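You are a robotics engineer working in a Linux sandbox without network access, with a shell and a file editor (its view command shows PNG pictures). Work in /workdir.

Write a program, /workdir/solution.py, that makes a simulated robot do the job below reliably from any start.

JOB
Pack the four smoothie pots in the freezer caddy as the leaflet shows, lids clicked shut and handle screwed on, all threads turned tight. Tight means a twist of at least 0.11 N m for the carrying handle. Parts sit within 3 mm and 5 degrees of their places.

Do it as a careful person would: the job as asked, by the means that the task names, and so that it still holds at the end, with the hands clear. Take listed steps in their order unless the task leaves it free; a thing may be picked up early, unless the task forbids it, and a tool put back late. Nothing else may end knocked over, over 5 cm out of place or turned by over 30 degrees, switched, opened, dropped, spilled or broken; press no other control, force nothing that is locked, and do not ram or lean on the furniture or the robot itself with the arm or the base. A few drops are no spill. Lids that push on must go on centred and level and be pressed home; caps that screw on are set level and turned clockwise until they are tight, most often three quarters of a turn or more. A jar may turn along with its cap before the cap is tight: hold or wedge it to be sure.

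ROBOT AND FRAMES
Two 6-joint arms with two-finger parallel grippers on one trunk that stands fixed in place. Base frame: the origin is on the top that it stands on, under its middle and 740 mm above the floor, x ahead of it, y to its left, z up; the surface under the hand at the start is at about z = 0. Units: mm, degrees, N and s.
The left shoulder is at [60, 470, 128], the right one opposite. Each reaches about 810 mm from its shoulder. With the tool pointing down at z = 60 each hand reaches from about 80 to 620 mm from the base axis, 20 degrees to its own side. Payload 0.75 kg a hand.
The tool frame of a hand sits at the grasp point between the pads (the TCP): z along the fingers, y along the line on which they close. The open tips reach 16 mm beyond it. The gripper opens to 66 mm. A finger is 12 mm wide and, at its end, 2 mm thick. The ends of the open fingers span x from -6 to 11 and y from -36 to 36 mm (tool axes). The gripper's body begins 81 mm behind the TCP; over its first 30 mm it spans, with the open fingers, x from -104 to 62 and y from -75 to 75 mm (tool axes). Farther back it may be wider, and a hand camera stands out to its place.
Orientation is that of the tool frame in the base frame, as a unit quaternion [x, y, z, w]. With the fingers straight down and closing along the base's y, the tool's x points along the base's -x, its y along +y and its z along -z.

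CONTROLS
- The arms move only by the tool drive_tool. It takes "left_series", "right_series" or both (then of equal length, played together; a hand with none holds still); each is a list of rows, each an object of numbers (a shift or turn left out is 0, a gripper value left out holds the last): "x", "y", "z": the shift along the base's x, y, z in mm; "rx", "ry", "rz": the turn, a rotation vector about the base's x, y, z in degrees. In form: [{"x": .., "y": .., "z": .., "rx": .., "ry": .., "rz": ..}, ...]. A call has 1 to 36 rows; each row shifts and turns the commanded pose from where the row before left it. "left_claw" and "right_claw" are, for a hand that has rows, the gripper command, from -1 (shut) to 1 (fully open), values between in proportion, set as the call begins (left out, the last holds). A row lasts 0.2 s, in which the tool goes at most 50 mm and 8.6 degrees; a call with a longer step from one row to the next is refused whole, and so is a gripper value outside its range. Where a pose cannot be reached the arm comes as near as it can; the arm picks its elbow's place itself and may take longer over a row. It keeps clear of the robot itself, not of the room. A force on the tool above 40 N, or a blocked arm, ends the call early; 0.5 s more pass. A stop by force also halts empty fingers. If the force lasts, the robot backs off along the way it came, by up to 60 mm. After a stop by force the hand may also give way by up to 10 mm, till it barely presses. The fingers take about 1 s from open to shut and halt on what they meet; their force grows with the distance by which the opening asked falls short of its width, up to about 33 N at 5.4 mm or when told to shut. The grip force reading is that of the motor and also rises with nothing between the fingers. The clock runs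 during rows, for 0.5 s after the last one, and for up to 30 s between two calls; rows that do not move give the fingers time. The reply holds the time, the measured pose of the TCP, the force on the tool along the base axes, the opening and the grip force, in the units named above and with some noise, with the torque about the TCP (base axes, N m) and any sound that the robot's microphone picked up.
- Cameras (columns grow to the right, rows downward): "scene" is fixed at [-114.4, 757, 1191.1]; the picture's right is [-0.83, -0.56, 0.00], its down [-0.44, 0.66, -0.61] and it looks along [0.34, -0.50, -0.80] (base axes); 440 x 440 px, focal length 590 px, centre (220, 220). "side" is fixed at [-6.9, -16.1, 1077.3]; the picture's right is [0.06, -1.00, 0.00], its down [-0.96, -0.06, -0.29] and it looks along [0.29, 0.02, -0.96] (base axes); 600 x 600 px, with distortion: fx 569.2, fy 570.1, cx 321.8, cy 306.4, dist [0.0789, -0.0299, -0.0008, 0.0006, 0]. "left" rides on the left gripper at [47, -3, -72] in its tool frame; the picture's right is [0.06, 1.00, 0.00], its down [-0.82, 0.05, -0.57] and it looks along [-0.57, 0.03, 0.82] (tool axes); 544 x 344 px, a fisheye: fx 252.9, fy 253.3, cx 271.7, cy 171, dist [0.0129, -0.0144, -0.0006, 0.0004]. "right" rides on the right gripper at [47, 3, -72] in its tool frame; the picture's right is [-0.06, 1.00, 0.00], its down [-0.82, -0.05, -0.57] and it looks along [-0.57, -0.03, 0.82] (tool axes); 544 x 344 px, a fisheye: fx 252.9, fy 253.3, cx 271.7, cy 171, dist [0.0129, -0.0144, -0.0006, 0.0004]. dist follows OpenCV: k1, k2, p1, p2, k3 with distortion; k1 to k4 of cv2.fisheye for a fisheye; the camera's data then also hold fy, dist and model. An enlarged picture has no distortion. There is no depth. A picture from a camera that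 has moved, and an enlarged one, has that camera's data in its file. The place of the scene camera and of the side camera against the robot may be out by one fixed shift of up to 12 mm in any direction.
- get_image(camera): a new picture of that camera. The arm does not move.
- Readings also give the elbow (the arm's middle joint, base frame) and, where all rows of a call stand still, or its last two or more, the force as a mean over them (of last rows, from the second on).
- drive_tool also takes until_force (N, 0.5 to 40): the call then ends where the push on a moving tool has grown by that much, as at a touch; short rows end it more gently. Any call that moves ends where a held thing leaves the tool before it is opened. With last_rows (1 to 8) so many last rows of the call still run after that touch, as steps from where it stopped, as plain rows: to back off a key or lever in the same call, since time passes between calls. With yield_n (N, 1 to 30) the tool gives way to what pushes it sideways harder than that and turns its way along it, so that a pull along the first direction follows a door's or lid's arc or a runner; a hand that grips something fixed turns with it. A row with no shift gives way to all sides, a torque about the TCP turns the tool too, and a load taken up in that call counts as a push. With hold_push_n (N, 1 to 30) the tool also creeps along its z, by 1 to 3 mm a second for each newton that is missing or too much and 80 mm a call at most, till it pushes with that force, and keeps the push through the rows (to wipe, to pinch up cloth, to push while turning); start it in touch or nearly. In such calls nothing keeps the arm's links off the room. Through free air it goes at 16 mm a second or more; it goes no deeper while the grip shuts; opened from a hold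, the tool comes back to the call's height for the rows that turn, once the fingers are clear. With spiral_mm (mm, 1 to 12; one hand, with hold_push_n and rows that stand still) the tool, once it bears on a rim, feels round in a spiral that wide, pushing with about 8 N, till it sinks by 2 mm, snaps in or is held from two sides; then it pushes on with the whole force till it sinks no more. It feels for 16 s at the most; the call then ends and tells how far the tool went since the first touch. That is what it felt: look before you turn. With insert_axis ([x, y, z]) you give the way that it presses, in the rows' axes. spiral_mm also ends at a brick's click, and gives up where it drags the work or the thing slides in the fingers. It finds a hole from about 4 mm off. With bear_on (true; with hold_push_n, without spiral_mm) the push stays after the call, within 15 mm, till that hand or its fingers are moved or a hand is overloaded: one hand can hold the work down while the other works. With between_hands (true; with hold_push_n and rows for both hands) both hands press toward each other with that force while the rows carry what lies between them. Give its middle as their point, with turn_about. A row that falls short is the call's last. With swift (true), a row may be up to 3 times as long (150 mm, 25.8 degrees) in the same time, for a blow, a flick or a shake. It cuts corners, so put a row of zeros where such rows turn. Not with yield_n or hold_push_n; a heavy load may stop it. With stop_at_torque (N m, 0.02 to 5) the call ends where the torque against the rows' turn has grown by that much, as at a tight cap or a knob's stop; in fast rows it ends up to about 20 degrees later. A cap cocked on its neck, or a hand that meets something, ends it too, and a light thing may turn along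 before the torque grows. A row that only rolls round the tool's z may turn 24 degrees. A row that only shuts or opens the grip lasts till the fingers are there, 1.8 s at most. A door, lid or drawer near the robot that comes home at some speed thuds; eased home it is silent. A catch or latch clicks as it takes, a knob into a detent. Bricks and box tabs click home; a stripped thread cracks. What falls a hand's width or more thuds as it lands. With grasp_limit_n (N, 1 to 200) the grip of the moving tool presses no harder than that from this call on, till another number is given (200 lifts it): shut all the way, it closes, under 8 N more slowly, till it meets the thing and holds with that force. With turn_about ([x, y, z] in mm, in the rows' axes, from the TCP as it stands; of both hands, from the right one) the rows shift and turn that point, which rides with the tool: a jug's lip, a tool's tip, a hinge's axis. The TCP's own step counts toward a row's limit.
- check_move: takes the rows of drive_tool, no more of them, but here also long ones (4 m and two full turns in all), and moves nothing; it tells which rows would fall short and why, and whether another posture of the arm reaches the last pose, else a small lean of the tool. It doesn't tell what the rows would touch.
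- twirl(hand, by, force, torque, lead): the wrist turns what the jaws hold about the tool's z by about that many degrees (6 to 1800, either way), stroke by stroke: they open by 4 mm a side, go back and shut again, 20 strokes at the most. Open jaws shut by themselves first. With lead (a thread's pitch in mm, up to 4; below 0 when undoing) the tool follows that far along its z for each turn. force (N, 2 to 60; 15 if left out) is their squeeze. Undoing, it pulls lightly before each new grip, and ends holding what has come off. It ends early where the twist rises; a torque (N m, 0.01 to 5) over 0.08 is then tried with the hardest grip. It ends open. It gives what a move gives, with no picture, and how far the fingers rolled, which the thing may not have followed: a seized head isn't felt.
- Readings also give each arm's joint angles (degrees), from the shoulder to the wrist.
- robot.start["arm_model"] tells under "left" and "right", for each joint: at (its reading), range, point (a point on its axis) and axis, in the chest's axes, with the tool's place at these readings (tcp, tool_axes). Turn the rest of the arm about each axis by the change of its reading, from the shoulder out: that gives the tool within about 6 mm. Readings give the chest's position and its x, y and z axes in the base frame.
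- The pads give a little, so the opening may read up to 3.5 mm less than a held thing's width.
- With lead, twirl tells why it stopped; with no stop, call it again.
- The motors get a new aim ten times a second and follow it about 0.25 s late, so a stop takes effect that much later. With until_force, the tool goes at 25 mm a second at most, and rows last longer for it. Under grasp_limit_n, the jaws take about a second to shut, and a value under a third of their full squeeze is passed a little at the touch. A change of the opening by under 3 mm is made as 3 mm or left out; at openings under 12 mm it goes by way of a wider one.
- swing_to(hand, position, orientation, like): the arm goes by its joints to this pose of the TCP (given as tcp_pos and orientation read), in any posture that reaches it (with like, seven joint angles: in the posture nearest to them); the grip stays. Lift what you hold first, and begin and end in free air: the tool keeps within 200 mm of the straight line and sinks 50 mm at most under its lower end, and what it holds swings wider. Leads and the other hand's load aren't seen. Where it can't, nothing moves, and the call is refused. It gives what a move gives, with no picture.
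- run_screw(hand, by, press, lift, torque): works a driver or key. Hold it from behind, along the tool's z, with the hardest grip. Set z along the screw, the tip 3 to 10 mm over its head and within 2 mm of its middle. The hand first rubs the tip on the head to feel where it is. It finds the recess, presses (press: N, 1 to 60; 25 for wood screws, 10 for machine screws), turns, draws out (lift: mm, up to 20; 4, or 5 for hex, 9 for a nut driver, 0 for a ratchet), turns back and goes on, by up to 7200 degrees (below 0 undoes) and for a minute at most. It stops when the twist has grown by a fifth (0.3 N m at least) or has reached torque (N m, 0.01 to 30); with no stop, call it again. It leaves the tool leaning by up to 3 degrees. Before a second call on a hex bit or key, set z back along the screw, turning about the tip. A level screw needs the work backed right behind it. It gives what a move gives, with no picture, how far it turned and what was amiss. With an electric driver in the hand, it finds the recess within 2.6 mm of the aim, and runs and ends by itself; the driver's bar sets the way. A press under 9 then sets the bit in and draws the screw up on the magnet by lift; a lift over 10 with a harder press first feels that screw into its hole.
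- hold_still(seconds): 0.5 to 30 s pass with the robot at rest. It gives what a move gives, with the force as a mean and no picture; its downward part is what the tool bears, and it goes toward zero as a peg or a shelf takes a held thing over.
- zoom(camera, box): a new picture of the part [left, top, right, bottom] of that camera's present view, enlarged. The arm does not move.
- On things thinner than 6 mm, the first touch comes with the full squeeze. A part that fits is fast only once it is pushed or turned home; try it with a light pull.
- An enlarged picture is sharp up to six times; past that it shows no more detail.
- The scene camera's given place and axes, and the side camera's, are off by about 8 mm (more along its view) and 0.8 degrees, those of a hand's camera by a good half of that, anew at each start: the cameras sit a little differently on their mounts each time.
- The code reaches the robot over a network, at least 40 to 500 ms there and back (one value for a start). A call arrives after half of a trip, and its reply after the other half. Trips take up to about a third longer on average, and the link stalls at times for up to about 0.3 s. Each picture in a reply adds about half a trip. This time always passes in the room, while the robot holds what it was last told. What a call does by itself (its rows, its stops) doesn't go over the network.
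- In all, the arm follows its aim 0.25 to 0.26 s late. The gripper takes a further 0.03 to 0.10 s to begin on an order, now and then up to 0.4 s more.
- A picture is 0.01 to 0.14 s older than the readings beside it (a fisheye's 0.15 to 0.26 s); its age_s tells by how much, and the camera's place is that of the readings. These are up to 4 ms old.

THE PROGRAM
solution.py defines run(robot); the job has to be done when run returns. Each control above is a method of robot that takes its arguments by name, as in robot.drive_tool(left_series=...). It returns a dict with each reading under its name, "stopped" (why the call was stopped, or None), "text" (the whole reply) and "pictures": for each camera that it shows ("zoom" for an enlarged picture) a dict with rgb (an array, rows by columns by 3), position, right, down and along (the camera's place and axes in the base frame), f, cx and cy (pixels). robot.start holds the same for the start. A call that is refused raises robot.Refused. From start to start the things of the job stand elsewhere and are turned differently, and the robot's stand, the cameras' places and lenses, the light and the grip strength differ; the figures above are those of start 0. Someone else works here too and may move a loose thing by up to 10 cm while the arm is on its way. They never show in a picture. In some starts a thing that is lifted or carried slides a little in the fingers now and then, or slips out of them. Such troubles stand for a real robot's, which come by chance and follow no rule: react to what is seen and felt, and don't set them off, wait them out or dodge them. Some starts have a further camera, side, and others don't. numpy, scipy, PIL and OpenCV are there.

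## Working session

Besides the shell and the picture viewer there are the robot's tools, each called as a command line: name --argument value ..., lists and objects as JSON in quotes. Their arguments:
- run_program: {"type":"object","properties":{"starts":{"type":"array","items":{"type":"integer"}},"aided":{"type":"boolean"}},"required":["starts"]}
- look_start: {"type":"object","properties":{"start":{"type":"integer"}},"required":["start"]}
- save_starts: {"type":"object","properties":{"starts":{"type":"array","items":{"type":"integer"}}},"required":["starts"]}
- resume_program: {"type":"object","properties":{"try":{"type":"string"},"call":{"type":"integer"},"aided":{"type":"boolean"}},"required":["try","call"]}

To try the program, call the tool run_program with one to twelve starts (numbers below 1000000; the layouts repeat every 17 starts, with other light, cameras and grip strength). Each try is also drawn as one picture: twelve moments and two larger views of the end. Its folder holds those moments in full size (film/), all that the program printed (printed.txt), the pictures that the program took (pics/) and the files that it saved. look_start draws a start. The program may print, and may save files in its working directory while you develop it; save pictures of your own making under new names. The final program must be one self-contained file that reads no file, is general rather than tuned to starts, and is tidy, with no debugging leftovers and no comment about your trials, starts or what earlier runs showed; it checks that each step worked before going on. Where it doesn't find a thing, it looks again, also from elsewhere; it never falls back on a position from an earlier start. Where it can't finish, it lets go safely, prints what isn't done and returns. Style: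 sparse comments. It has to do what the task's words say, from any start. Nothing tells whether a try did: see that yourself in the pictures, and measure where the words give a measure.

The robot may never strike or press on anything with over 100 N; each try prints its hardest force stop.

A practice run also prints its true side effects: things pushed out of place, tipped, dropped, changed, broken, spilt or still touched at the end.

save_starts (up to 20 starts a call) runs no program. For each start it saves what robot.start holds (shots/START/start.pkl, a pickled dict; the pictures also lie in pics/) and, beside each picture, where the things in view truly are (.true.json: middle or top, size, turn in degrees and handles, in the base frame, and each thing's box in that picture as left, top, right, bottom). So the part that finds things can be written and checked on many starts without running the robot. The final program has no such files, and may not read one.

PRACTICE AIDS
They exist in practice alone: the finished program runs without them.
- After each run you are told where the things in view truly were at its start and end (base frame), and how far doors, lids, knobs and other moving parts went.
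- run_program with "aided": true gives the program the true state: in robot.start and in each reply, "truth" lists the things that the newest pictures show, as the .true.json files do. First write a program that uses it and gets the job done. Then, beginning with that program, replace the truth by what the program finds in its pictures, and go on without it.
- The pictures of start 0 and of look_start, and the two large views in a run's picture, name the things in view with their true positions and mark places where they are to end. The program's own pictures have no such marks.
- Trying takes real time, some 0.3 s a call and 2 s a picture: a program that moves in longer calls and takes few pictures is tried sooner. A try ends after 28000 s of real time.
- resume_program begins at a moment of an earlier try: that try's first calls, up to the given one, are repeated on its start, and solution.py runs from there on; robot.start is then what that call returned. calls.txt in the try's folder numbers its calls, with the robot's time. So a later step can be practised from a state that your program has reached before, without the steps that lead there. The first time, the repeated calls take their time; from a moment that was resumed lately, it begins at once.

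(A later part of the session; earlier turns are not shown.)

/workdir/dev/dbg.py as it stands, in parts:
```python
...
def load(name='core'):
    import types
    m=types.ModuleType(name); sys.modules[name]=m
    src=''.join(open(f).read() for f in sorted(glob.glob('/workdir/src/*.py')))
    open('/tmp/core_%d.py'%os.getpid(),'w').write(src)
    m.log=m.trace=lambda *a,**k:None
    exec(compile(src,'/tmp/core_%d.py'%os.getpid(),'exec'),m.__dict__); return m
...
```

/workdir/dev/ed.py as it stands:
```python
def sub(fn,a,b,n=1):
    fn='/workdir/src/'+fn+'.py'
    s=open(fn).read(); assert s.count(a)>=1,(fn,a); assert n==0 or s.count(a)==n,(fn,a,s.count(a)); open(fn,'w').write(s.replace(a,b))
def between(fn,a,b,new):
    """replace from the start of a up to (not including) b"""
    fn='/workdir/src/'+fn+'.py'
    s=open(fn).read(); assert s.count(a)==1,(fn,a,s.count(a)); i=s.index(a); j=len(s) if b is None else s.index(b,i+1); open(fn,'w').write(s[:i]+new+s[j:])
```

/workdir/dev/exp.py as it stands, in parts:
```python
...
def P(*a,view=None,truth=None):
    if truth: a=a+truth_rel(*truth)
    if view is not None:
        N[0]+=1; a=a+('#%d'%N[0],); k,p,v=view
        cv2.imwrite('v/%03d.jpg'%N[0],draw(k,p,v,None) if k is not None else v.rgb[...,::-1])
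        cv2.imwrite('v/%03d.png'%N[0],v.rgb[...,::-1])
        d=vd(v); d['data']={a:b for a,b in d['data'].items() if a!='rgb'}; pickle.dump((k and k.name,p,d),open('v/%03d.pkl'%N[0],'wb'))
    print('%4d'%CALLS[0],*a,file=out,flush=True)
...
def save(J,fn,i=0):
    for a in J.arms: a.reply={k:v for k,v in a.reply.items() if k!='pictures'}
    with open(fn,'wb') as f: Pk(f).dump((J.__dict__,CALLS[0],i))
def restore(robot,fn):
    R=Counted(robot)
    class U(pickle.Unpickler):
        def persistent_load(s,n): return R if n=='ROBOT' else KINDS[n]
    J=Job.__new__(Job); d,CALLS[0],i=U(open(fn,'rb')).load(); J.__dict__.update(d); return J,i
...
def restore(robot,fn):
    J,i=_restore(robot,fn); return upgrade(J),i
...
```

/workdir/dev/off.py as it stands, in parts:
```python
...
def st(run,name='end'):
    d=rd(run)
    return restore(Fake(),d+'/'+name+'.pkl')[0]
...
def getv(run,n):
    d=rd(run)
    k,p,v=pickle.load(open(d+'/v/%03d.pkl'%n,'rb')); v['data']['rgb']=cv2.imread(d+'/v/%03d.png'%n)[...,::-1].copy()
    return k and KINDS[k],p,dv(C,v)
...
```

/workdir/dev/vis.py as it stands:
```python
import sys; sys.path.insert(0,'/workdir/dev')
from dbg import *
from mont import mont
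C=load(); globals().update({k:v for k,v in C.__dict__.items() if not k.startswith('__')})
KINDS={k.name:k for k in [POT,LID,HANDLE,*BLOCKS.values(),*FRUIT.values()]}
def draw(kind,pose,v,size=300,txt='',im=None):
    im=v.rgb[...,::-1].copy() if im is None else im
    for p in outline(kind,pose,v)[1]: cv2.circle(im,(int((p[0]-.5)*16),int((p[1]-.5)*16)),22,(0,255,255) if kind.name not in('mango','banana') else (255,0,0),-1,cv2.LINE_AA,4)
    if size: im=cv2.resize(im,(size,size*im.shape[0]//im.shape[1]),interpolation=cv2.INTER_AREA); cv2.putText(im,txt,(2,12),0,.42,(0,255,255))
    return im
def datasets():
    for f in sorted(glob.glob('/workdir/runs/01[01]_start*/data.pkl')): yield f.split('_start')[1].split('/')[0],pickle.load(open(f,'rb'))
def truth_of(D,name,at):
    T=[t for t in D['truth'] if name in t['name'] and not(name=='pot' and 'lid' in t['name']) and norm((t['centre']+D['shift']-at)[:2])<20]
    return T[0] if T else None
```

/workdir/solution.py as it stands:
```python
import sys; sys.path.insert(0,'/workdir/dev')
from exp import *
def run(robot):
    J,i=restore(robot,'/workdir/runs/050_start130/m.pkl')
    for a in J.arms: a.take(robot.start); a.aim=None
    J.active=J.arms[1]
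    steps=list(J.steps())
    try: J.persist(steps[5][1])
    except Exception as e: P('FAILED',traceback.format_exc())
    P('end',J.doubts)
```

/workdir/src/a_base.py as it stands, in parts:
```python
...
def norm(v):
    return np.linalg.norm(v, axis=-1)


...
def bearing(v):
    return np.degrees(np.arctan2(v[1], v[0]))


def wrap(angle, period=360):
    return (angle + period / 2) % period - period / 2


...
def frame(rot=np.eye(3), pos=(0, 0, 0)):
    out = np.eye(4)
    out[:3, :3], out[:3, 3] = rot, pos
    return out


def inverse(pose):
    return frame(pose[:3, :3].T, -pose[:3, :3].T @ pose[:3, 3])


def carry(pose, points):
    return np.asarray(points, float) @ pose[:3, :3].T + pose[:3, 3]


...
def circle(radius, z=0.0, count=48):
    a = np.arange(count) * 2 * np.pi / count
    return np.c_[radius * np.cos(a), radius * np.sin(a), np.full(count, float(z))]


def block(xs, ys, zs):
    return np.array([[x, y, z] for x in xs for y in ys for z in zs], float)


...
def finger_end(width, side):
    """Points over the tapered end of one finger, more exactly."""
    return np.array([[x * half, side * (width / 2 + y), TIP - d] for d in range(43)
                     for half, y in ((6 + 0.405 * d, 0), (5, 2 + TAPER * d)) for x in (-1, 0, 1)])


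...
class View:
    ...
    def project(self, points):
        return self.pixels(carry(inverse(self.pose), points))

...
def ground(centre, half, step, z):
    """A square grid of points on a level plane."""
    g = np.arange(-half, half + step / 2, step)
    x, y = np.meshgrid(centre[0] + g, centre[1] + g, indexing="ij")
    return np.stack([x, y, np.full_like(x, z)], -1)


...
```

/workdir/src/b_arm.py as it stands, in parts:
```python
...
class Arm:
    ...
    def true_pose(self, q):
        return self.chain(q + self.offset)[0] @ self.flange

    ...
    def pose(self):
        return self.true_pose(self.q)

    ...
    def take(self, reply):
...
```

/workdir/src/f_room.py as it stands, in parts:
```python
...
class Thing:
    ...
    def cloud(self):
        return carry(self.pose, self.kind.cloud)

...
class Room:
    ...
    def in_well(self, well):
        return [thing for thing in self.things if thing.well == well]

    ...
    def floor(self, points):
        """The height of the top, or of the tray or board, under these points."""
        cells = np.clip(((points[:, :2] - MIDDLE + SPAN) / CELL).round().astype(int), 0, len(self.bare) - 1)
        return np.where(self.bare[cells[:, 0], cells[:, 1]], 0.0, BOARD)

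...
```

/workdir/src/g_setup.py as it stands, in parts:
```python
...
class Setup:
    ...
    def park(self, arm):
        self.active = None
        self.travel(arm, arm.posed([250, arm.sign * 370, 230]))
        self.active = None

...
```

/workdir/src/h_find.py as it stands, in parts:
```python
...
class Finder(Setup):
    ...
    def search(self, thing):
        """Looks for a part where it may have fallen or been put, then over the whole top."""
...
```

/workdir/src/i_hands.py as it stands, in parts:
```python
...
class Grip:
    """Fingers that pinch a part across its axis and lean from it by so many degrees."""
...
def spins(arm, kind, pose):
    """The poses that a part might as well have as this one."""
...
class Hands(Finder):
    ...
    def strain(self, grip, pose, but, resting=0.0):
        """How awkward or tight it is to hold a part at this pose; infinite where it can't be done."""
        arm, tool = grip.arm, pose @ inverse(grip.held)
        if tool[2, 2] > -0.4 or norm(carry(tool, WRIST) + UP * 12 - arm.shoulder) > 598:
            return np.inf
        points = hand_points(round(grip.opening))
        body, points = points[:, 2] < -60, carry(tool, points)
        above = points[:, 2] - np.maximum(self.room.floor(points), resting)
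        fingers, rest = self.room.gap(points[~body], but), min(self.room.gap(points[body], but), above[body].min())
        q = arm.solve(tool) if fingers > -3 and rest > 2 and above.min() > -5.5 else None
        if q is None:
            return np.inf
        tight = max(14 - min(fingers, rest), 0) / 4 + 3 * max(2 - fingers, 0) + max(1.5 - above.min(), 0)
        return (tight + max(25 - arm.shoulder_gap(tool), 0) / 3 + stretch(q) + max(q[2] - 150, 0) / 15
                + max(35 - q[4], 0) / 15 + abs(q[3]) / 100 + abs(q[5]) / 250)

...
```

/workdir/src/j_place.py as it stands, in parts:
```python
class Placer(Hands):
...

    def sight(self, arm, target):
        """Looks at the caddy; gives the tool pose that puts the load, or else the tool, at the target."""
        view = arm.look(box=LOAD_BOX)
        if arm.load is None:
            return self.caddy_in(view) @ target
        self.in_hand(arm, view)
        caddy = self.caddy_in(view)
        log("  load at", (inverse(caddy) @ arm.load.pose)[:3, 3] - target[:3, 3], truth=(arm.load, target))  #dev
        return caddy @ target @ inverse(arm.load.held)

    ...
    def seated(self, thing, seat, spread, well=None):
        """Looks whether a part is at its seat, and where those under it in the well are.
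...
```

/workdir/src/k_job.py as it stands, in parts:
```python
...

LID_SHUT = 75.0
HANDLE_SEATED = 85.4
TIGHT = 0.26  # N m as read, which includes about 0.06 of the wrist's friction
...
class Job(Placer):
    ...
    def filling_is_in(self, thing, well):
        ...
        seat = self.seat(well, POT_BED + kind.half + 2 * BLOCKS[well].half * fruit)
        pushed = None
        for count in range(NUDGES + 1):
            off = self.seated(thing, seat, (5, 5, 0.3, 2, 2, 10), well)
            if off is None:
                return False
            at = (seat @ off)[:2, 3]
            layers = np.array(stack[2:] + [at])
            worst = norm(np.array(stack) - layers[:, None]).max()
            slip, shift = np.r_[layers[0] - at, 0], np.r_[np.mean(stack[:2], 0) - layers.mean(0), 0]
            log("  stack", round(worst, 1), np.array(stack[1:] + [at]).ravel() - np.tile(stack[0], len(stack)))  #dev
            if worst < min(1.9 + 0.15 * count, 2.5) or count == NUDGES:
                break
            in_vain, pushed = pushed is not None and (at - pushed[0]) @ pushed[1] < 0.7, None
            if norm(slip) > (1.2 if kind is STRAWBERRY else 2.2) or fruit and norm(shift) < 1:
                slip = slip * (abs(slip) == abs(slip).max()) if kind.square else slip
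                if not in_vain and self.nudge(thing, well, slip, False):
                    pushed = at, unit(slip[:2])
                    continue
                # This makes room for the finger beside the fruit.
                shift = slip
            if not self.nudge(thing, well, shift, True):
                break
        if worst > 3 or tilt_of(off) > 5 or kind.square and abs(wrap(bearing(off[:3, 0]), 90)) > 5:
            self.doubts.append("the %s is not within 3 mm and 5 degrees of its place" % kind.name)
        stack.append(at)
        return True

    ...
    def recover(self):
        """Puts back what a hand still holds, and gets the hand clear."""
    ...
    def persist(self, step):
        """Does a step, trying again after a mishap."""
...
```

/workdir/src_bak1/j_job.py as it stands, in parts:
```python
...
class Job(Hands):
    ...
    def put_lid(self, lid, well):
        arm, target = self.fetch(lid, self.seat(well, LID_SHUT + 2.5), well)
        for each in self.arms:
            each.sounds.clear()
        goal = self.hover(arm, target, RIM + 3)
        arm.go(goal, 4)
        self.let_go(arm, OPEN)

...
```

```bash
cd /workdir; cat > dev/sol_drift.py <<'E'
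import sys; sys.path.insert(0,'/workdir/dev')
from exp import *
def measure(J,tag):
    keep=C.log; C.log=lambda *a,**k:None
    for w in WELLS:
        f=[t for t in J.room.in_well(w) if t.kind is FRUIT[w]][0]; f.well=None; st=J.centres[w]; at=st.pop()
        seat=J.seat(w,POT_BED+f.kind.half+2*BLOCKS[w].half)
        off=J.seated(f,seat,(5,5,0.3,2,2,10),w); f.well=w
        at=at if off is None else (seat@off)[:2,3]; st.append(at)
        P('M',tag,w,(np.array(st[1:])-st[0]).ravel().round(2),J.room.caddy[:2,3].round(1),round(bearing(J.room.caddy[:3,0]),1))
    C.log=keep
def run(robot):
    s=int(open('/workdir/dev/which.txt').read())
    J,i=restore(robot,'/workdir/runs/044_start%d/s14.pkl'%s)
    for a in J.arms: a.take(robot.start); a.aim=None
    for w in WELLS: P('M','old',w,(np.array(J.centres[w][1:])-J.centres[w][0]).ravel().round(2))
    measure(J,'first'); measure(J,'again')
    for _ in range(20): J.robot.hold_still(seconds=30)
    measure(J,'waited')
    steps=list(J.steps())
    J.persist(steps[22][1]); measure(J,'put handle')
    J.persist(steps[23][1]); measure(J,'screwed')
    save(J,'end.pkl',14)
E
cp dev/sol_drift.py solution.py; echo 105 > dev/which.txt
```

```text
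(no output)
```

resume_program --try "044_start105" --call 613

```text
start 105: the program ran to its end; ended at 2135 s after 199 calls; force stops 0; side effects: none; picture: runs/053_start105/film.png
truly, at the start (base frame, mm): freezer caddy middle [348.0, 46.0, 24.0], turned -90.0 degrees; freezer pot middle [481.0, 326.0, 39.0], turned -93.0 degrees; frozen spinach block middle [423.0, -117.0, 19.0], turned 66.0 degrees; banana chunk middle [337.0, -297.0, 20.0], turned -170.0 degrees; freezer pot middle [440.0, 230.0, 39.0], turned -90.0 degrees; frozen carrot block middle [263.0, -315.0, 18.0], turned -126.0 degrees; mango cube middle [119.0, -86.0, 11.0], turned 70.0 degrees; freezer pot middle [350.0, 320.0, 39.0], turned -90.0 degrees; frozen raspberry block middle [275.0, -190.0, 19.0], turned -90.0 degrees; hulled strawberry middle [218.0, -185.0, 17.0], turned 169.0 degrees; freezer pot middle [350.0, 230.0, 39.0], turned -90.0 degrees; frozen blueberry block middle [417.0, -303.0, 19.0], turned 86.0 degrees; kiwi chunk middle [336.0, -118.0, 17.0], turned 172.0 degrees; pot lid middle [350.0, 410.0, 14.0], turned -90.0 degrees; pot lid middle [240.0, 441.0, 14.0], turned 153.0 degrees; pot lid middle [260.0, 320.0, 14.0], turned -90.0 degrees
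truly, at the end (base frame, mm): freezer caddy middle [348.0, 46.0, 24.0], turned -90.0 degrees; freezer pot middle [304.0, 1.0, 45.0], turned -157.0 degrees; frozen spinach block middle [392.0, 89.0, 29.0], turned 123.0 degrees; banana chunk middle [393.0, 89.0, 52.0], turned 15.0 degrees; freezer pot middle [392.0, 2.0, 45.0], turned -110.0 degrees; frozen carrot block middle [392.0, 2.0, 29.0], turned -9.0 degrees; mango cube middle [392.0, 1.0, 51.0], turned 91.0 degrees; freezer pot middle [303.0, 89.0, 45.0], turned -100.0 degrees; frozen raspberry block middle [303.0, 90.0, 29.0], turned -33.0 degrees; hulled strawberry middle [304.0, 91.0, 54.0], turned -21.0 degrees; freezer pot middle [392.0, 89.0, 45.0], turned -99.0 degrees; frozen blueberry block middle [305.0, 0.0, 29.0], turned 125.0 degrees; kiwi chunk middle [304.0, 1.0, 49.0], turned 179.0 degrees; pot lid middle [350.0, 410.0, 14.0], turned -90.0 degrees; pot lid middle [240.0, 441.0, 14.0], turned 153.0 degrees; pot lid middle [260.0, 320.0, 14.0], turned -90.0 degrees
```

```bash
cd /workdir; ls runs | tail -3; grep " M " runs/053_start105/out.txt | cut -c1-150; grep -E "TROUBLE|FAILED" runs/053_start105/out.txt | head
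```

```text
051_start130
052_start130
053_start105
 613 M old green [1.14 0.08 0.88 0.82 0.76 1.09]
 613 M old orange [ 0.76  0.2   0.48  0.04  0.95 -0.49]
 613 M old pink [ 0.24 -0.35 -0.65 -0.71 -1.2   0.54]
 613 M old purple [ 0.09  0.09  1.44  0.22  0.73 -0.36]
 616 M first green [1.09 0.05 0.84 0.78 0.74 1.03] [342.5  47.4] -89.0
 618 M first orange [ 0.78  0.18  0.4  -0.1   1.03 -0.44] [341.3  46.6] -89.0
 620 M first pink [ 0.29 -0.29 -0.62 -0.71 -1.09  0.62] [342.8  47.8] -89.1
 622 M first purple [ 0.09  0.09  1.52  0.21  0.78 -0.38] [342.   47.3] -89.0
 624 M again green [1.11 0.06 0.85 0.77 0.71 1.03] [342.5  47.2] -89.0
 626 M again orange [ 0.81  0.21  0.41 -0.1   1.05 -0.44] [341.5  46.7] -89.0
 628 M again pink [ 0.29 -0.29 -0.61 -0.72 -1.13  0.63] [342.6  47.9] -89.0
 630 M again purple [ 0.09  0.09  1.5   0.25  0.74 -0.36] [342.   47.2] -89.0
 652 M waited green [1.08 0.05 0.85 0.77 0.69 1.05] [342.4  47.3] -89.0
 654 M waited orange [ 0.83  0.24  0.42 -0.09  1.05 -0.43] [341.5  46.6] -89.0
 656 M waited pink [ 0.35 -0.26 -0.62 -0.71 -1.05  0.67] [342.6  47.8] -89.1
 658 M waited purple [ 0.72 -0.32  1.47  0.29  0.75 -0.35] [342.   47.4] -89.0
 727 M put handle green [1.16 0.08 0.94 0.94 0.9  1.1 ] [343.7  46.5] -89.2
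 731 M put handle orange [ 0.71  0.22  0.46 -0.02  0.68 -0.65] [343.6  47. ] -89.2
 733 M put handle pink [-0.06 -0.41 -0.63 -0.69 -1.52  0.48] [343.6  46.6] -89.2
 736 M put handle purple [ 0.61 -0.51  1.31  0.19  0.66  0.05] [343.3  46.9] -89.2
 803 M screwed green [1.11 0.09 0.93 0.97 0.87 1.09] [343.7  46.7] -89.2
 807 M screwed orange [ 0.72  0.22  0.47 -0.03  0.71 -0.63] [343.4  47. ] -89.2
 809 M screwed pink [-0.04 -0.4  -0.59 -0.7  -1.44  0.53] [343.6  46.7] -89.2
 812 M screwed purple [ 0.6  -0.39  1.31  0.21  0.66  0.11] [343.2  46.8] -89.2
```

```bash
cd /workdir; cat > dev/sol_drift2.py <<'E'
import sys; sys.path.insert(0,'/workdir/dev')
from exp import *
def truth(J):
    T=J.robot.get_image(camera='scene')['truth']
    return [(t['name'],np.array(t['centre']),t['yaw'],t['tilt']) for t in T if 'lid' not in t['name'] and 'handle' not in t['name']]
def diff(J,A,B,tag):
    out=[]
    for n,c,y,tl in B:
        m=[a for a in A if a[0]==n and norm(a[1]-c)<15]
        if not m: out.append(n+'?'); continue
        d=c-m[0][1]; dy=wrap(y-m[0][2])
        w=min(WELLS,key=lambda w:norm(carry(J.room.caddy,[*WELLS[w],0])[:2]-c[:2]))
        if d.any() or dy: out.append('%s.%s %s yaw%+d'%(w[:3],n.split()[-1],d.astype(int),dy))
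    P('D',tag,len(B),' | '.join(sorted(out)))
def run(robot):
    s=int(open('/workdir/dev/which.txt').read())
    J,i=restore(robot,'/workdir/runs/044_start%d/s14.pkl'%s)
    for a in J.arms: a.take(robot.start); a.aim=None
    steps=list(J.steps()); A=truth(J)
    for name,f in steps[14:22]:
        J.persist(f); J.recover(); J.park(J.active); B=truth(J); diff(J,A,B,name); A=B+[a for a in A if not any(a[0]==b[0] and norm(a[1]-b[1])<15 for b in B)]
    save(J,'end.pkl',22)
E
cp dev/sol_drift2.py solution.py
```

```text
(no output)
```

resume_program --try "044_start105" --call 613 --aided true

```text
start 105: the program ran to its end; ended at 1425 s after 186 calls; force stops 0; side effects: none; picture: runs/054_start105/film.png
truly, at the start (base frame, mm): freezer caddy middle [348.0, 46.0, 24.0], turned -90.0 degrees; freezer pot middle [481.0, 326.0, 39.0], turned -93.0 degrees; frozen spinach block middle [423.0, -117.0, 19.0], turned 66.0 degrees; banana chunk middle [337.0, -297.0, 20.0], turned -170.0 degrees; freezer pot middle [440.0, 230.0, 39.0], turned -90.0 degrees; frozen carrot block middle [263.0, -315.0, 18.0], turned -126.0 degrees; mango cube middle [119.0, -86.0, 11.0], turned 70.0 degrees; freezer pot middle [350.0, 320.0, 39.0], turned -90.0 degrees; frozen raspberry block middle [275.0, -190.0, 19.0], turned -90.0 degrees; hulled strawberry middle [218.0, -185.0, 17.0], turned 169.0 degrees; freezer pot middle [350.0, 230.0, 39.0], turned -90.0 degrees; frozen blueberry block middle [417.0, -303.0, 19.0], turned 86.0 degrees; kiwi chunk middle [336.0, -118.0, 17.0], turned 172.0 degrees; pot lid middle [350.0, 410.0, 14.0], turned -90.0 degrees; pot lid middle [240.0, 441.0, 14.0], turned 153.0 degrees; pot lid middle [260.0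, 320.0, 14.0], turned -90.0 degrees
truly, at the end (base frame, mm): freezer caddy middle [348.0, 46.0, 24.0], turned -90.0 degrees; freezer pot middle [304.0, 2.0, 45.0], turned -157.0 degrees; frozen spinach block middle [391.0, 91.0, 29.0], turned 123.0 degrees; banana chunk middle [392.0, 91.0, 52.0], turned 15.0 degrees; freezer pot middle [392.0, 3.0, 45.0], turned -110.0 degrees; frozen carrot block middle [392.0, 3.0, 29.0], turned -9.0 degrees; mango cube middle [391.0, 2.0, 51.0], turned 90.0 degrees; freezer pot middle [303.0, 90.0, 45.0], turned -100.0 degrees; frozen raspberry block middle [303.0, 91.0, 29.0], turned -33.0 degrees; hulled strawberry middle [304.0, 91.0, 54.0], turned -21.0 degrees; freezer pot middle [391.0, 91.0, 45.0], turned -99.0 degrees; frozen blueberry block middle [305.0, 1.0, 29.0], turned 125.0 degrees; kiwi chunk middle [304.0, 2.0, 49.0], turned 179.0 degrees; pot lid middle [303.0, 90.0, 75.0], turned -116.0 degrees; pot lid middle [304.0, 2.0, 75.0], turned 126.0 degrees; pot lid middle [392.0, 3.0, 75.0], turned -108.0 degrees
```

```bash
cd /workdir; grep -E " D |press|TROUBLE|FAILED" runs/054_start105/out.txt | cut -c1-330
```

```text
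 649 D lid on the green pot 13 
 653   press 8 [ 0.04  0.42 -0.46] [-0.3  2.1 11.5] []
 654   press 13 [-0.37  0.91 -1.85] [ 10.  -11.1  20.8] ['snap']
 661 D that lid clicked shut 13 gre.block [-1  2  0] yaw+0 | gre.chunk [-1  2  0] yaw+0 | gre.pot [-1  2  0] yaw+0
 695 D lid on the orange pot 13 ora.block [ 1 -1  0] yaw+0 | ora.cube [1 0 0] yaw+0 | ora.pot [ 1 -1  0] yaw+0
 699   press 8 [-0.7   0.86 -1.57] [ 6.6 -9.3 15.6] ['snap']
 706 D that lid clicked shut 13 ora.block [-1  2  0] yaw+0 | ora.cube [-1  1  0] yaw-1 | ora.pot [-1  2  0] yaw+0
 738 D lid on the pink pot 13 pin.pot [1 0 0] yaw+0
 742   press 8 [-0.52  0.02 -0.56] [-0.2 -0.6 12.3] []
 743   press 13 [-1.19  0.68 -1.51] [ 3.9 -7.2 19.6] ['snap']
 750 D that lid clicked shut 13 pin.block [0 1 0] yaw+0 | pin.pot [-1  1  0] yaw+0 | pin.strawberry [0 1 0] yaw+0
 786 D lid on the purple pot 13 pur.block [0 1 0] yaw+0
 790   press 8 [-0.29  0.54 -0.4 ] [ 1.  -2.5 13.2] []
 791   press 13 [-0.67  1.37 -0.52] [ 0.4  0.9 15.9] []
 792   press 18 [-0.86  1.03 -1.47] [ 10.7 -20.7  26.2] ['snap']
 799 D that lid clicked shut 13 ora.cube [-1  0  0] yaw+0 | pur.chunk [0 1 0] yaw+0 | pur.pot [0 1 0] yaw+0
```

```bash
cd /workdir; cat dev/nud.py; python - <<'E'
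import glob,re,numpy as np
n=np.linalg.norm
first={'b':[],'f':[]}; fin=[]
for d in sorted(glob.glob('runs/044_start*')):
    prev=None; fresh=True
    for l in open(d+'/out.txt'):
        if 'STEP' in l:
            if prev is not None and len(prev)==3: fin.append(n(prev[1:]-prev[0],axis=1).max())
            prev=None; fresh=True
        m=re.search(r'stack (\S+) \[(.*)\]',l)
        if m:
            a=np.array(m[2].split(),float).reshape(-1,2); prev=a
            if fresh: first['b' if len(a)==2 else 'f'].append((float(m[1]),n(a[1:]-a[0],axis=1).max())); fresh=False
for k,v in first.items():
    v=np.array(v); print(k,len(v),'old ok',(v[:,0]<1.9).mean().round(2),'pot-rel <1.3/1.5/1.7',[(v[:,1]<t).mean().round(2) for t in (1.3,1.5,1.7)],np.percentile(v[:,1],[50,75,90]).round(1))
print('final pot-rel',np.sort(fin).round(1))
E
python dev/nud.py 44 | tail -70 | cut -c1-150
```

```text
import sys,glob,re,numpy as np
np.set_printoptions(precision=1,suppress=True,linewidth=200)
def arr(s): return np.array(re.findall(r'[-\d.]+(?:e[-+]\d+)?',s),float)
for pat in sys.argv[1:]:
  for f in sorted(glob.glob('/workdir/runs/%s_*/out.txt'%pat)):
    prev=None; n=None; ex=''
    for l in open(f):
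        if 'STEP' in l: prev=n=None
        if ' nudge ' in l: n=l; ex=''
        if ' beside ' in l: ex='gap %.1f dz %.1f'%(float(l.split()[2]),arr(l.split('[')[1])[2])
        if ' stack ' in l:
            w=float(l.split()[2]); s=arr(l.split('[')[1])
            if n is not None:
                d=s-prev; sh=arr(n.split('[')[1].split(']')[0])[:2]; u=sh/np.linalg.norm(sh); R=np.array([u,[-u[1],u[0]]])
                z=arr(n.split('z [')[1])
                print(f.split('/')[3][-7:],n.split()[2][:6].ljust(6),'top ' if 'on top' in n else 'side','want %.1f'%np.linalg.norm(sh),'got',R@d[-2:],'block',R@d[2:4],'roll %.0f'%-np.degrees(np.arcsin(z[:2]@u)),'worst %.1f>%.1f'%(pw,w),ex)
            prev=s; pw=w; n=None
b 44 old ok 0.77 pot-rel <1.3/1.5/1.7 [np.float64(0.75), np.float64(0.75), np.float64(0.77)] [0.6 1.3 2.8]
f 44 old ok 0.7 pot-rel <1.3/1.5/1.7 [np.float64(0.61), np.float64(0.64), np.float64(0.7)] [1.1 1.8 2.5]
final pot-rel [0.3 0.4 0.5 0.5 0.5 0.6 0.6 0.6 0.7 0.7 0.7 0.8 0.8 0.8 0.8 0.8 0.9 0.9
 0.9 0.9 1.  1.  1.  1.  1.  1.  1.1 1.1 1.2 1.2 1.2 1.4 1.4 1.4 1.4 1.6
 1.7 1.7 1.7 1.8 1.8 1.8 1.9 5. ]
```

```bash
cd /workdir; python dev/nud.py 044 | grep -v "^tart106" | cut -c1-130; grep -n "seat(" src/*.py | cut -c1-170
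```

```text
tart103 strawb side want 2.1 got [ 1.  -0.1] block [0. 0.] roll -0 worst 2.4>1.4 gap 1.8 dz -0.3
tart104 strawb side want 1.9 got [2.4 0.4] block [-0.  0.] roll -0 worst 2.2>1.0 gap 2.6 dz 0.2
tart104 kiwi   side want 2.2 got [ 4.4 -0.3] block [ 1.8 -0.3] roll 12 worst 2.3>2.8 gap -1.8 dz -1.4
tart104 kiwi   top  want 2.2 got [ 1.8 -0.5] block [ 1.9 -0.3] roll -0 worst 2.8>1.2 
tart105 strawb side want 5.2 got [4.5 0.2] block [ 0.7 -0. ] roll 6 worst 6.2>1.7 gap 0.9 dz 0.1
tart105 kiwi   side want 2.4 got [ 3.6 -0. ] block [ 2.3 -0. ] roll 12 worst 2.4>2.7 gap -1.0 dz -0.5
tart105 kiwi   top  want 2.1 got [1.1 0.7] block [1.3 0.4] roll -0 worst 2.7>1.5 
tart107 kiwi   side want 2.9 got [5.5 0.6] block [3.3 0.1] roll 12 worst 2.9>3.4 gap -2.5 dz -2.0
tart107 kiwi   top  want 2.9 got [2.4 0.1] block [2.4 0.3] roll -0 worst 3.4>1.1 
tart108 carrot top  want 3.1 got [ 2.6 -0. ] block [ 2.6 -0. ] roll -0 worst 3.2>1.5 
tart109 spinac top  want 3.8 got [ 3.7 -0. ] block [ 3.7 -0. ] roll -0 worst 3.9>0.4 
tart109 bluebe top  want 1.6 got [ 2.4 -0.6] block [ 2.4 -0.6] roll -0 worst 2.0>1.3 
tart109 mango  top  want 1.3 got [ 0.5 -0.7] block [ 0.6 -0.1] roll -0 worst 2.6>2.4 
tart109 mango  side want 1.8 got [ 2.5 -0.1] block [ 0. -0.] roll -0 worst 2.4>1.7 gap 2.0 dz -0.6
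tart109 strawb side want 2.1 got [ 2.1 -0.2] block [-0.  0.] roll -0 worst 2.1>0.8 gap 2.1 dz -0.1
tart110 bluebe top  want 2.4 got [ 1.3 -0.1] block [ 1.3 -0.1] roll -0 worst 2.5>1.8 
tart110 banana top  want 1.4 got [0.5 0.6] block [0.5 0.3] roll -0 worst 2.0>1.9 
tart111 bluebe top  want 2.8 got [2.5 0.4] block [2.5 0.4] roll -0 worst 2.9>0.8 
tart112 bluebe top  want 2.4 got [ 1.  -0.1] block [ 1.  -0.1] roll -0 worst 2.4>1.3 
tart112 mango  top  want 1.2 got [ 2.2 -2.1] block [ 1.6 -0.3] roll -0 worst 1.9>2.7 
tart112 mango  side want 2.0 got [ 2.7 -0.1] block [0.1 0. ] roll -0 worst 2.7>2.4 gap 1.7 dz -0.2
tart112 mango  top  want 1.4 got [0.6 0.1] block [0.8 0.1] roll -0 worst 2.4>1.9 
tart112 strawb side want 3.4 got [ 3.4 -0.4] block [ 0. -0.] roll -0 worst 3.4>1.4 gap 1.0 dz 0.2
tart114 carrot top  want 2.8 got [ 1.9 -0.2] block [ 1.9 -0.2] roll -0 worst 2.9>1.5 
src/j_place.py:10:    def seat(self, well, height, on=None):
src/j_place.py:60:            first = caddy @ self.seat(well, under.at[2], layer)
src/k_job.py:21:        arm, target = self.fetch(pot, self.seat(well, WELL_FLOOR + POT.half), well)
src/k_job.py:50:        off = self.seated(pot, self.seat(well, WELL_FLOOR + POT.half), (1, 1, 1, 1, 1, 1))
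src/k_job.py:58:        arm, target = self.fetch(thing, self.seat(well, RIM + 3), well)
src/k_job.py:75:        seat = self.seat(well, POT_BED + kind.half + 2 * BLOCKS[well].half * fruit)
src/k_job.py:104:        arm, target = self.fetch(lid, self.seat(well, LID_SHUT + 2.5, 1), well)
src/k_job.py:112:        off = self.seated(lid, self.seat(well, LID_SHUT + 1, 1), (3, 3, 2, 5, 5, 1))
src/k_job.py:149:        arm, target = self.fetch(handle, self.seat(well, HANDLE_SEATED))
src/k_job.py:163:        off = self.seated(handle, self.seat(well, HANDLE_SEATED), (0.5, 0.5, 3, 1, 1, 1))
src/k_job.py:198:            pose, share = fit(HANDLE, [view], caddy @ self.seat("stud", handle.at[2]), (0.3, 0.3, 2, 0.3, 0.3, 1))
src/k_job.py:215:        place = carry(self.room.caddy, self.seat(well, 0)[:3, 3])
```

```bash
cd /workdir/dev; python - <<'E'
from ed import *
between('j_place','    def seat(self','    def sight(','''    def seat(self, well, height, on=1):
        """A place in the caddy's frame, in line with a well (0), its pot (1) or its block (2), as far as it has them."""
        return frame(pos=(*self.centres[well][:on + 1][-1], height))

''')
sub('k_job','LID_SHUT + 2.5, 1)','LID_SHUT + 2.5)')
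sub('k_job','LID_SHUT + 1, 1)','LID_SHUT + 1)')
sub('k_job','''            worst = norm(np.array(stack) - layers[:, None]).max()
            slip, shift = np.r_[layers[0] - at, 0], np.r_[np.mean(stack[:2], 0) - layers.mean(0), 0]
''','''            slip, shift = np.r_[layers[0] - at, 0], np.r_[stack[1] - layers.mean(0), 0]
            worst = max(norm(layers - stack[1]).max() + POT_PLAY, norm(slip) + 0.3)
''')
sub('k_job','worst < min(1.9 + 0.15 * count, 2.5)','worst < min(2.5 + 0.07 * count, 2.8)')
sub('k_job','the %s is not within 3 mm and 5 degrees of its place','the %s may be over 3 mm or 5 degrees from its place')
sub('k_job','''LID_SHUT = 75.0
''','''POT_PLAY = 1.1  # by which a pot slides in its well when its lid is pressed on
LID_SHUT = 75.0
''')
E
cd ..; cat runs/047_start127/printed.txt; grep -n -B16 -A14 "TROUBLE.*stopped" runs/044_start110/out.txt | cut -c1-210 | head -60
```

```text
The caddy is packed.
433- 736   load at [-1.12 -0.51  6.99] TRUE [-0.38 -0.59  6.5 ]
434- 739   in hand 0.84 w 58.1 [ 0.04 -0.04  0.02 -0.03 -0.57 -0.  ] #144
435- 739   caddy 157 168 [ 0.32 -0.56 -0.11  0.16 -0.12  0.01]
436- 739   load at [-0.08 -0.56  6.71] TRUE [ 0.62 -0.59  6.5 ]
437- 739   lined up [ 0.61 -0.13  0.94  0.31  0.17 -0.01] [52.85 23.16 82.78 -0.37 75.6  -7.83]
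438- 746   caddy 253 312 [-0.08  0.3  -0.22  0.05  0.06  0.02]
439- 746   seated lid 0.88 [-0.13 -0.55  0.5 ] tilt 0.4 yaw 0.0 left 0 TRUE [ 0.62 -0.59  0.  ] #145
440- 746 === STEP 19 that lid clicked shut t=1249 real 1341
441- 750    text drive_tool ['heard: snap']
442- 750   press 8 [-0.66 -0.46 -1.08] [ 4.8 -6.7 13.6] ['snap']
443- 751 === STEP 20 lid on the purple pot t=1259 real 1349
444- 753   inspect lid 0.89 [221.64 486.96   5.08] tilt 1.1 #146
445- 755   inspect lid 0.88 [221.78 486.64   4.81] tilt 1.5 #147
446- 755 plan lid direct 9.23338333640718 ('left', 24) relay 8.725007521866425 ('left', -24, array([210.  , 105.  ,   6.15]), np.float64(0.00011459665254114654))
447- 759   above 0.93 [0.28 0.74 0.67 0.   0.09 0.  ] #148
448- 762    text drive_tool ['stopped in row 3 (left hand): the force on the tool passed its limit at 40 N (the readings are from after the stop); the commanded pose is now the measured one']
449: 762 TROUBLE the left arm was stopped: stopped in row 3 (left hand): the force on the tool passed its limit at 40 N (the readings are from after the stop); the commanded pose is now the measured one
450- 770   caddy 277 286 [ 0.3   0.17 -0.01  0.04  0.13 -0.01]
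451- 772   inspect lid 0.91 [221.58 486.81   5.25] tilt 0.4 #149
452- 774   inspect lid 0.93 [221.71 486.79   5.1 ] tilt 0.7 #150
453- 774 plan lid direct 9.10251364392643 ('left', -24) relay 8.534025750895358 ('left', -24, array([210.  , 105.  ,   6.15]), np.float64(0.00011459665254114654))
454- 776   above 0.99 [-0.19 -0.38  0.16 -0.    0.    0.06] #151
455- 786   gripped [ 0.42 -0.21 -0.84  0.44 -0.73  0.28] w 58.6 [  0.5   -0.6  140.5   -5.49  65.8  -17.2 ]
456- 787   reference 0.93 [-0.02  0.03 -0.02  0.06 -0.28  0.01] #152
457- 792   in hand 0.87 w 58.6 [-0.09  0.01 -0.05 -0.08  0.64 -0.  ] #153
458- 792   caddy 138 146 [-0.04 -0.12 -0.17 -0.28  0.05 -0.05]
459- 792   load at [ 0.49  0.25 24.46] TRUE [ 0.9   1.13 24.5 ]
460- 796   in hand 0.86 w 58.6 [-0.09  0.02 -0.05 -0.08  0.26 -0.02] #154
461- 796   caddy 136 142 [-0.11  0.21 -0.3  -0.27  0.03 -0.01]
462- 796   load at [-0.73 -0.42  6.61] TRUE [-0.1   0.13  6.5 ]
463- 796   lined up [ 0.28 -0.72  1.01 -0.06 -0.55 -0.38] [ 67.62  36.15  64.5  -24.27  81.25 -93.96]
```

```bash
cd /workdir/dev; cat > /tmp/t5.py <<'E'
import sys; sys.path.insert(0,'/workdir/dev')
from off import *
J=st((44,110),'s20')
ims=[]
for n in (147,148,151):
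    k,p,v=getv((44,110),n); im=v.rgb[...,::-1].copy()
    g=ground(p[:3,3],50,2.5,8).reshape(-1,3); fl=J.room.floor(g)
    for uv,f in zip(v.project(g*[1,1,0]+UP*fl[:,None]),fl):
        if f and abs(uv).max()<3000: cv2.circle(im,tuple(int(x) for x in uv),1,(0,0,255),-1)
    if n>147:
        # fingers at the goal
        tool=v.tool.copy(); print(n,(inverse(v.tool)@p)[:3,3],v.tool[:3,2].round(2),v.tool[:3,1].round(2))
        tool[:3,3]=p[:3,3]-tool[:3,:3]@PINCH
        for s in (-1,1):
            pts=carry(tool,finger_end(66,s)[:12]); print(pts[:6].round(1).tolist(),J.room.floor(pts[:6]))
            for uv in v.project(pts): cv2.circle(im,tuple(int(x) for x in uv),2,(0,255,0),-1)
    ims.append(cv2.resize(im,(600,600)))
cv2.imwrite('/tmp/m.png',np.hstack(ims))
E
python /tmp/t5.py; grep -n "^l" ../runs/044_start110/trace.txt | awk '$8>-2 && $8<4 && $10>130' | head -8 | cut -c1-260
```

```text
148 [12.52  0.39 43.22] [-0.39  0.1  -0.92] [-0.24 -0.97 -0.  ]
[[223.6, 521.1, 5.3], [228.9, 519.8, 2.9], [234.2, 518.5, 0.5], [224.9, 522.8, 4.9], [229.4, 521.7, 2.9], [233.8, 520.6, 0.9]] [8. 0. 0. 0. 0. 0.]
[[207.6, 457.1, 5.2], [212.9, 455.8, 2.8], [218.2, 454.4, 0.4], [208.0, 454.9, 4.8], [212.4, 453.8, 2.8], [216.8, 452.7, 0.8]] [0. 0. 0. 0. 0. 0.]
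151 [-13.26  -0.2   41.54] [-0.4   0.1  -0.91] [ 0.24  0.97 -0.  ]
[[217.6, 453.4, 0.1], [212.3, 454.7, 2.5], [207.0, 456.0, 5.0], [216.3, 451.7, 0.5], [211.8, 452.8, 2.5], [207.4, 453.9, 4.6]] [0. 0. 0. 0. 0. 0.]
[[233.6, 517.4, -0.0], [228.3, 518.7, 2.5], [223.0, 520.1, 4.9], [233.2, 519.6, 0.4], [228.8, 520.7, 2.5], [224.4, 521.8, 4.5]] [8. 8. 8. 0. 0. 0.]
474:l -12.493 -24.105 143.716 3.107 67.218 19.5 -0.236 -11.886 136.54 -5.075 79.919 160.378 -0.13 -11.862 135.803 -5.217 80.108 160.557 -0.388 -12.104 136.592 -5.086 79.699 160.0 1.0 1.0 -1.0 -1.0 1.0 1.0 -11.8 1.1 -2.6
475:l -0.388 -12.104 136.592 -5.086 79.699 160.0 -0.236 -7.533 139.338 -5.251 72.799 161.058 -0.13 -7.509 139.464 -5.394 72.718 161.237 -0.215 -7.706 139.192 -5.218 73.002 161.1 1.0 1.0 1.0 -1.0 -1.0 1.0 0.2 0.5 -0.4
476:l -0.438 -7.793 139.199 -5.345 72.885 160.949 -0.41 -4.513 140.563 -5.477 68.655 161.351 -0.458 -4.452 140.726 -5.627 68.529 161.521 -0.324 -4.598 140.605 -5.428 68.503 161.4 0.0 1.0 1.0 -1.0 -1.0 1.0 -0.8 -0.6 -2.0
477:l -0.324 -4.598 140.605 -5.428 68.503 161.4 -0.41 -2.352 141.354 -5.608 65.716 161.67 -0.607 -2.272 141.512 -5.768 65.624 161.829 -0.516 -3.38 141.038 -5.515 66.607 160.9 -1.0 1.0 1.0 -1.0 -1.0 1.0 -0.7 1.3 23.4
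478:l -0.59 -3.418 140.989 -5.49 66.41 159.5 -0.59 -9.904 137.779 -5.152 76.063 158.524 -0.621 -11.297 137.101 -4.973 76.186 158.528 -0.69 -10.023 137.959 -5.192 75.798 158.4 0.0 -1.0 -1.0 1.0 1.0 -1.0 -2.7 -1.4 -3.3
479:l -0.69 -10.023 137.959 -5.192 75.798 158.4 -0.69 -15.563 133.083 -5.017 86.171 157.439 -0.864 -16.925 132.316 -4.829 86.351 157.471 -0.692 -15.807 133.306 -4.989 85.912 157.6 -1.0 -1.0 -1.0 1.0 1.0 -1.0 0.1 -0.5 -10.6
483:l -12.521 -22.194 144.984 3.286 64.047 19.58 0.721 -6.353 138.628 -5.675 72.74 -17.867 0.814 -6.188 137.875 -5.898 73.087 -18.022 0.603 -6.214 138.607 -5.696 72.72 -18.0 1.0 1.0 -1.0 -1.0 1.0 -1.0 1.5 1.0 -1.6
484:l 0.71 -6.206 138.67 -5.647 72.739 -17.866 0.789 -3.399 139.981 -5.785 68.466 -17.307 0.907 -3.265 140.093 -6.003 68.364 -17.087 0.812 -3.602 139.978 -5.988 68.487 -17.1 1.0 1.0 1.0 -1.0 -1.0 1.0 -2.3 -0.9 -2.2
```

View /tmp/m.png

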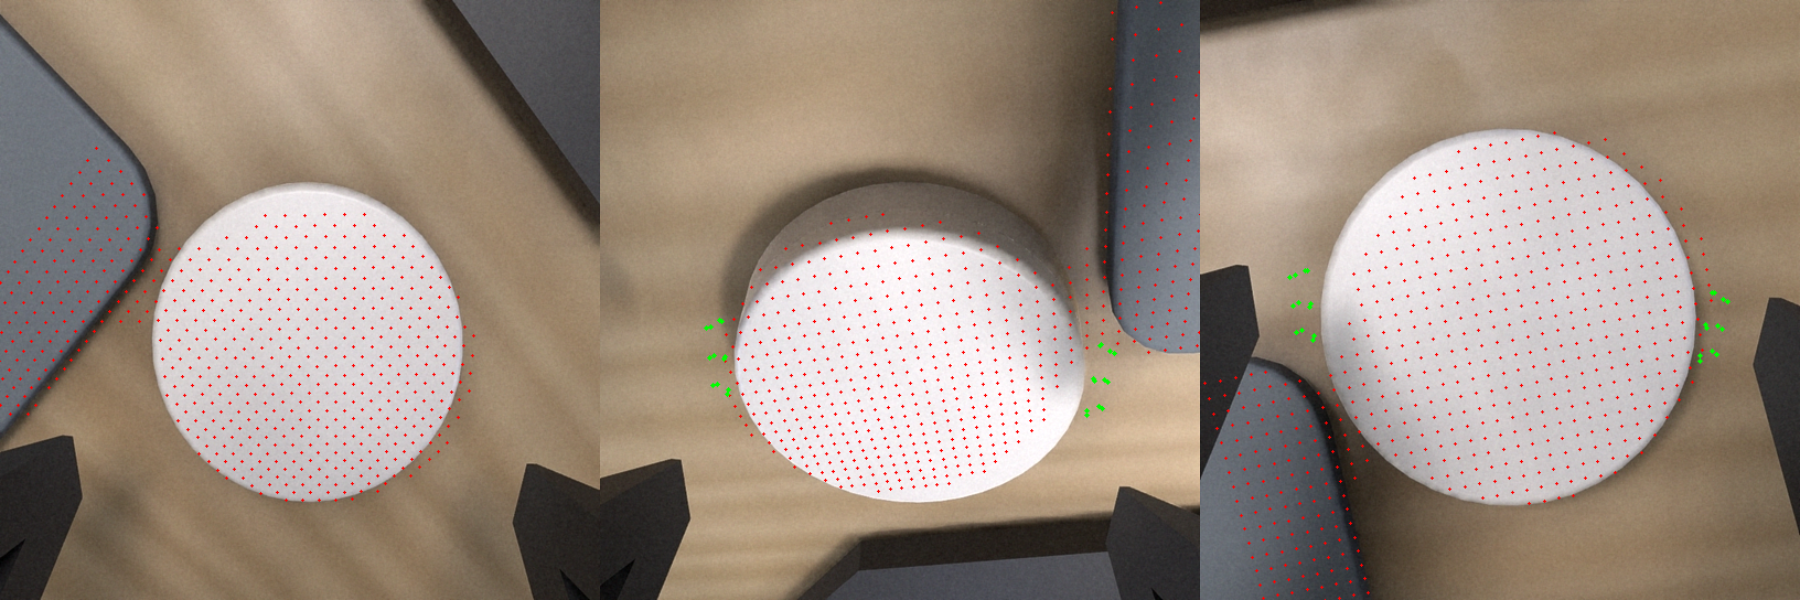

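```bash
cd /workdir; grep -n "swing_to" runs/047_start127/calls.txt; awk '{print $1,$2,$4}' runs/047_start127/calls.txt | tail -1; for s in 120 121 122 123 124 125 126 128 129 131; do echo -n "$s:"; grep -c swing_to runs/047_start$s/calls.txt; done | tr '\n' ' '
```

```text
1:1 0.9 s swing_to
3:3 4.7 s swing_to
1033:1033 1701.8 s swing_to
1131:1131 1868.5 s swing_to
1233:1233 2104.9 s swing_to
1241 2119.8 drive_tool
120:4 121:3 122:4 123:4 124:3 125:3 126:4 128:3 129:3 131:3 
```

```bash
cd /workdir; sed -n 1018,1040p runs/047_start127/calls.txt | tr '\n' ';'; python - <<'E'
import json,glob,os,numpy as np
from PIL import Image, ImageDraw
fs=[]
for f in sorted(glob.glob('runs/047_start127/pics/*.json')):
    d=json.load(open(f)); t=d.get('time_s',d.get('clock'))
    if t is None: print(d); break
    if 1665<t<1725: fs.append((f,t,d))
W=300
im=Image.new('RGB',(6*W,((len(fs)+5)//6)*W)); dr=ImageDraw.Draw(im)
for i,(f,t,d) in enumerate(fs):
    p=Image.open(f[:-4]+'png').convert('RGB'); p.thumbnail((W,W)); im.paste(p,((i%6)*W,(i//6)*W)); dr.text(((i%6)*W+2,(i//6)*W+2),'%.1f %s'%(t,np.round(d['position'])),fill=(255,0,0))
im.save('/tmp/m.png')
E
```

```text
1018 1672.4 s drive_tool;1019 1679.5 s drive_tool;1020 1680.0 s zoom;1021 1683.8 s drive_tool;1022 1684.3 s zoom;1023 1688.1 s drive_tool;1024 1688.6 s zoom;1025 1693.1 s drive_tool;1026 1693.7 s zoom;1027 1695.6 s drive_tool;1028 1697.2 s drive_tool;1029 1698.3 s drive_tool;1030 1699.1 s drive_tool;1031 1699.9 s drive_tool;1032 1701.0 s drive_tool;1033 1701.8 s swing_to;1034 1704.0 s drive_tool;1035 1705.1 s drive_tool;1036 1709.0 s drive_tool;1037 1709.5 s zoom;1038 1713.3 s drive_tool;1039 1713.8 s zoom;1040 1717.6 s drive_tool;{'position': [278.4, 137.5, 330.5], 'right': [-0.0597, 0.9982, 0.0096], 'down': [0.82, 0.0435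, 0.5708], 'along': [0.5693, 0.0419, -0.8211], 'f': 252.9, 'cx': 271.7, 'cy': 171.0, 'fy': 253.3, 'dist': [0.0129, -0.0144, -0.0006, 0.0004], 'model': 'fisheye', 'age_s': 0.218}Traceback (most recent call last):
    fh = fp.fileno()
         ^^^^^^^^^
AttributeError: '_idat' object has no attribute 'fileno'

During handling of the above exception, another exception occurred:

Traceback (most recent call last):
  File "<stdin>", line 12, in <module>
ValueError: cannot write empty image
```

```bash
cd /workdir/dev; cat > /tmp/t6.py <<'E'
import sys; sys.path.insert(0,'/workdir/dev')
from off import *
J=st((44,110),'s20'); a=J.arms[0]
L=open('/workdir/runs/044_start110/trace.txt').read().split('\n')
for i in list(range(472,479))+list(range(482,490)):
    v=np.array(L[i].split()[1:],float)
    print(i+1,'goal',a.true_pose(v[6:12])[:3,3].round(1),'got',a.true_pose(v[18:24])[:3,3].round(1),'force',v[30:33])
E
python /tmp/t6.py
```

```text
473 goal [230.4 494.2  78.9] got [230.1 494.8  79. ] force [  2.   -0.2 -10.9]
474 goal [226.9 485.5  78.9] got [227.4 485.9  79.1] force [-11.8   1.1  -2.6]
475 goal [226.9 485.5  48.9] got [227.5 485.3  50.1] force [ 0.2  0.5 -0.4]
476 goal [227.2 486.2  31.6] got [227.6 485.8  31.5] force [-0.8 -0.6 -2. ]
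477 goal [227.2 486.2  19.6] got [228.4 486.3  24.5] force [-0.7  1.3 23.4]
478 goal [229.4 486.4  64.4] got [229.3 486.8  63.9] force [-2.7 -1.4 -3.3]
479 goal [229.3 486.8 108.9] got [228.9 486.7 108.6] force [  0.1  -0.5 -10.6]
483 goal [226.8 485.5  49.1] got [226.8 485.9  48.7] force [ 1.5  1.  -1.6]
484 goal [226.6 485.1  31.2] got [227.  485.7  31.9] force [-2.3 -0.9 -2.2]
485 goal [226.6 485.1  19.3] got [227.  484.7  20. ] force [-0.8 -0.6 -0.1]
486 goal [226.8 485.1  17.3] got [226.9 485.   19.3] force [-6.2 -2.3  8.6]
487 goal [226.9 485.   17.4] got [226.8 485.2  18.6] force [-6.8 -1.2  3.5]
488 goal [226.4 485.1  17.9] got [225.8 485.3  18.1] force [ 3.3 -0.2  4.6]
489 goal [227.  485.2  17.5] got [226.2 485.3  18. ] force [-2.8 -1.6  4.7]
490 goal [227.  485.2  17.6] got [226.5 485.3  17.9] force [-3.3 -0.7  0.8]
```

```bash
cd /workdir/dev; python - <<'E'
from ed import *
sub('i_hands','''        tight = max(14 - min(fingers, rest), 0) / 4 + 3 * max(2 - fingers, 0) + max(1.5 - above.min(), 0)
''','''        beside = carry(tool, block([-11, -5, 5, 11], np.outer((-1, 1), grip.opening / 2 + np.r_[4, 8]).ravel(), [TIP]))
        tight = max(14 - min(fingers, rest), 0) / 4 + 3 * max(2 - fingers, 0) + max(1.5 - above.min(), 0)
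        tight += 2 * np.sum(self.room.floor(beside) > max(resting + 4, points[:, 2].min() - 1))
''')
E
cat > /tmp/t7.py <<'E'
import sys; sys.path.insert(0,'/workdir/dev')
from off import *
J=st((44,110),'s20')
t=[t for t in J.room.things if t.kind is LID and not t.well][0]
t.pose=getv((44,110),147)[1]; t.pose[:3,:3]=np.eye(3); t.measured=True
for lean in range(-40,41,8):
    g=Grip(J.arms[0],LID,lean); r=t.cloud[:,2].min()-1
    print(lean,[(int(bearing((p@inverse(g.held))[:3,1])),round(float(J.strain(g,p,[t],r)),1)) for p in spins(g.arm,LID,t.pose) if J.strain(g,p,[t],r)<np.inf])
E
python /tmp/t7.py; grep -n "FINGER_LINE\|^TIP\|TAPER =" ../src/*.py | head
```

```text
-40 [(135, 17.2), (155, 11.9), (35, 14.0), (55, 13.2)]
-32 [(155, 11.4), (35, 11.5), (55, 7.0)]
-24 [(155, 11.9), (55, 7.8), (75, 8.7)]
-16 [(55, 8.6), (75, 11.3)]
-8 [(55, 10.8)]
0 []
8 []
16 [(-104, 13.9)]
24 [(-104, 9.3)]
32 [(-144, 14.1), (-124, 7.5)]
40 [(-144, 11.5), (-124, 10.8)]
../src/a_base.py:22:TIP = 16.0
../src/a_base.py:23:TAPER = 0.54
../src/a_base.py:24:FINGER_LINE = np.array([2.3, 0.0, 0.0])
../src/b_arm.py:39:        self.offset, self.flange = np.zeros(6), frame(pos=FINGER_LINE)
../src/c_caddy.py:112:            arm.offset, arm.flange = w[:6], frame(turn(w[9:]), w[6:9] + FINGER_LINE)
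```

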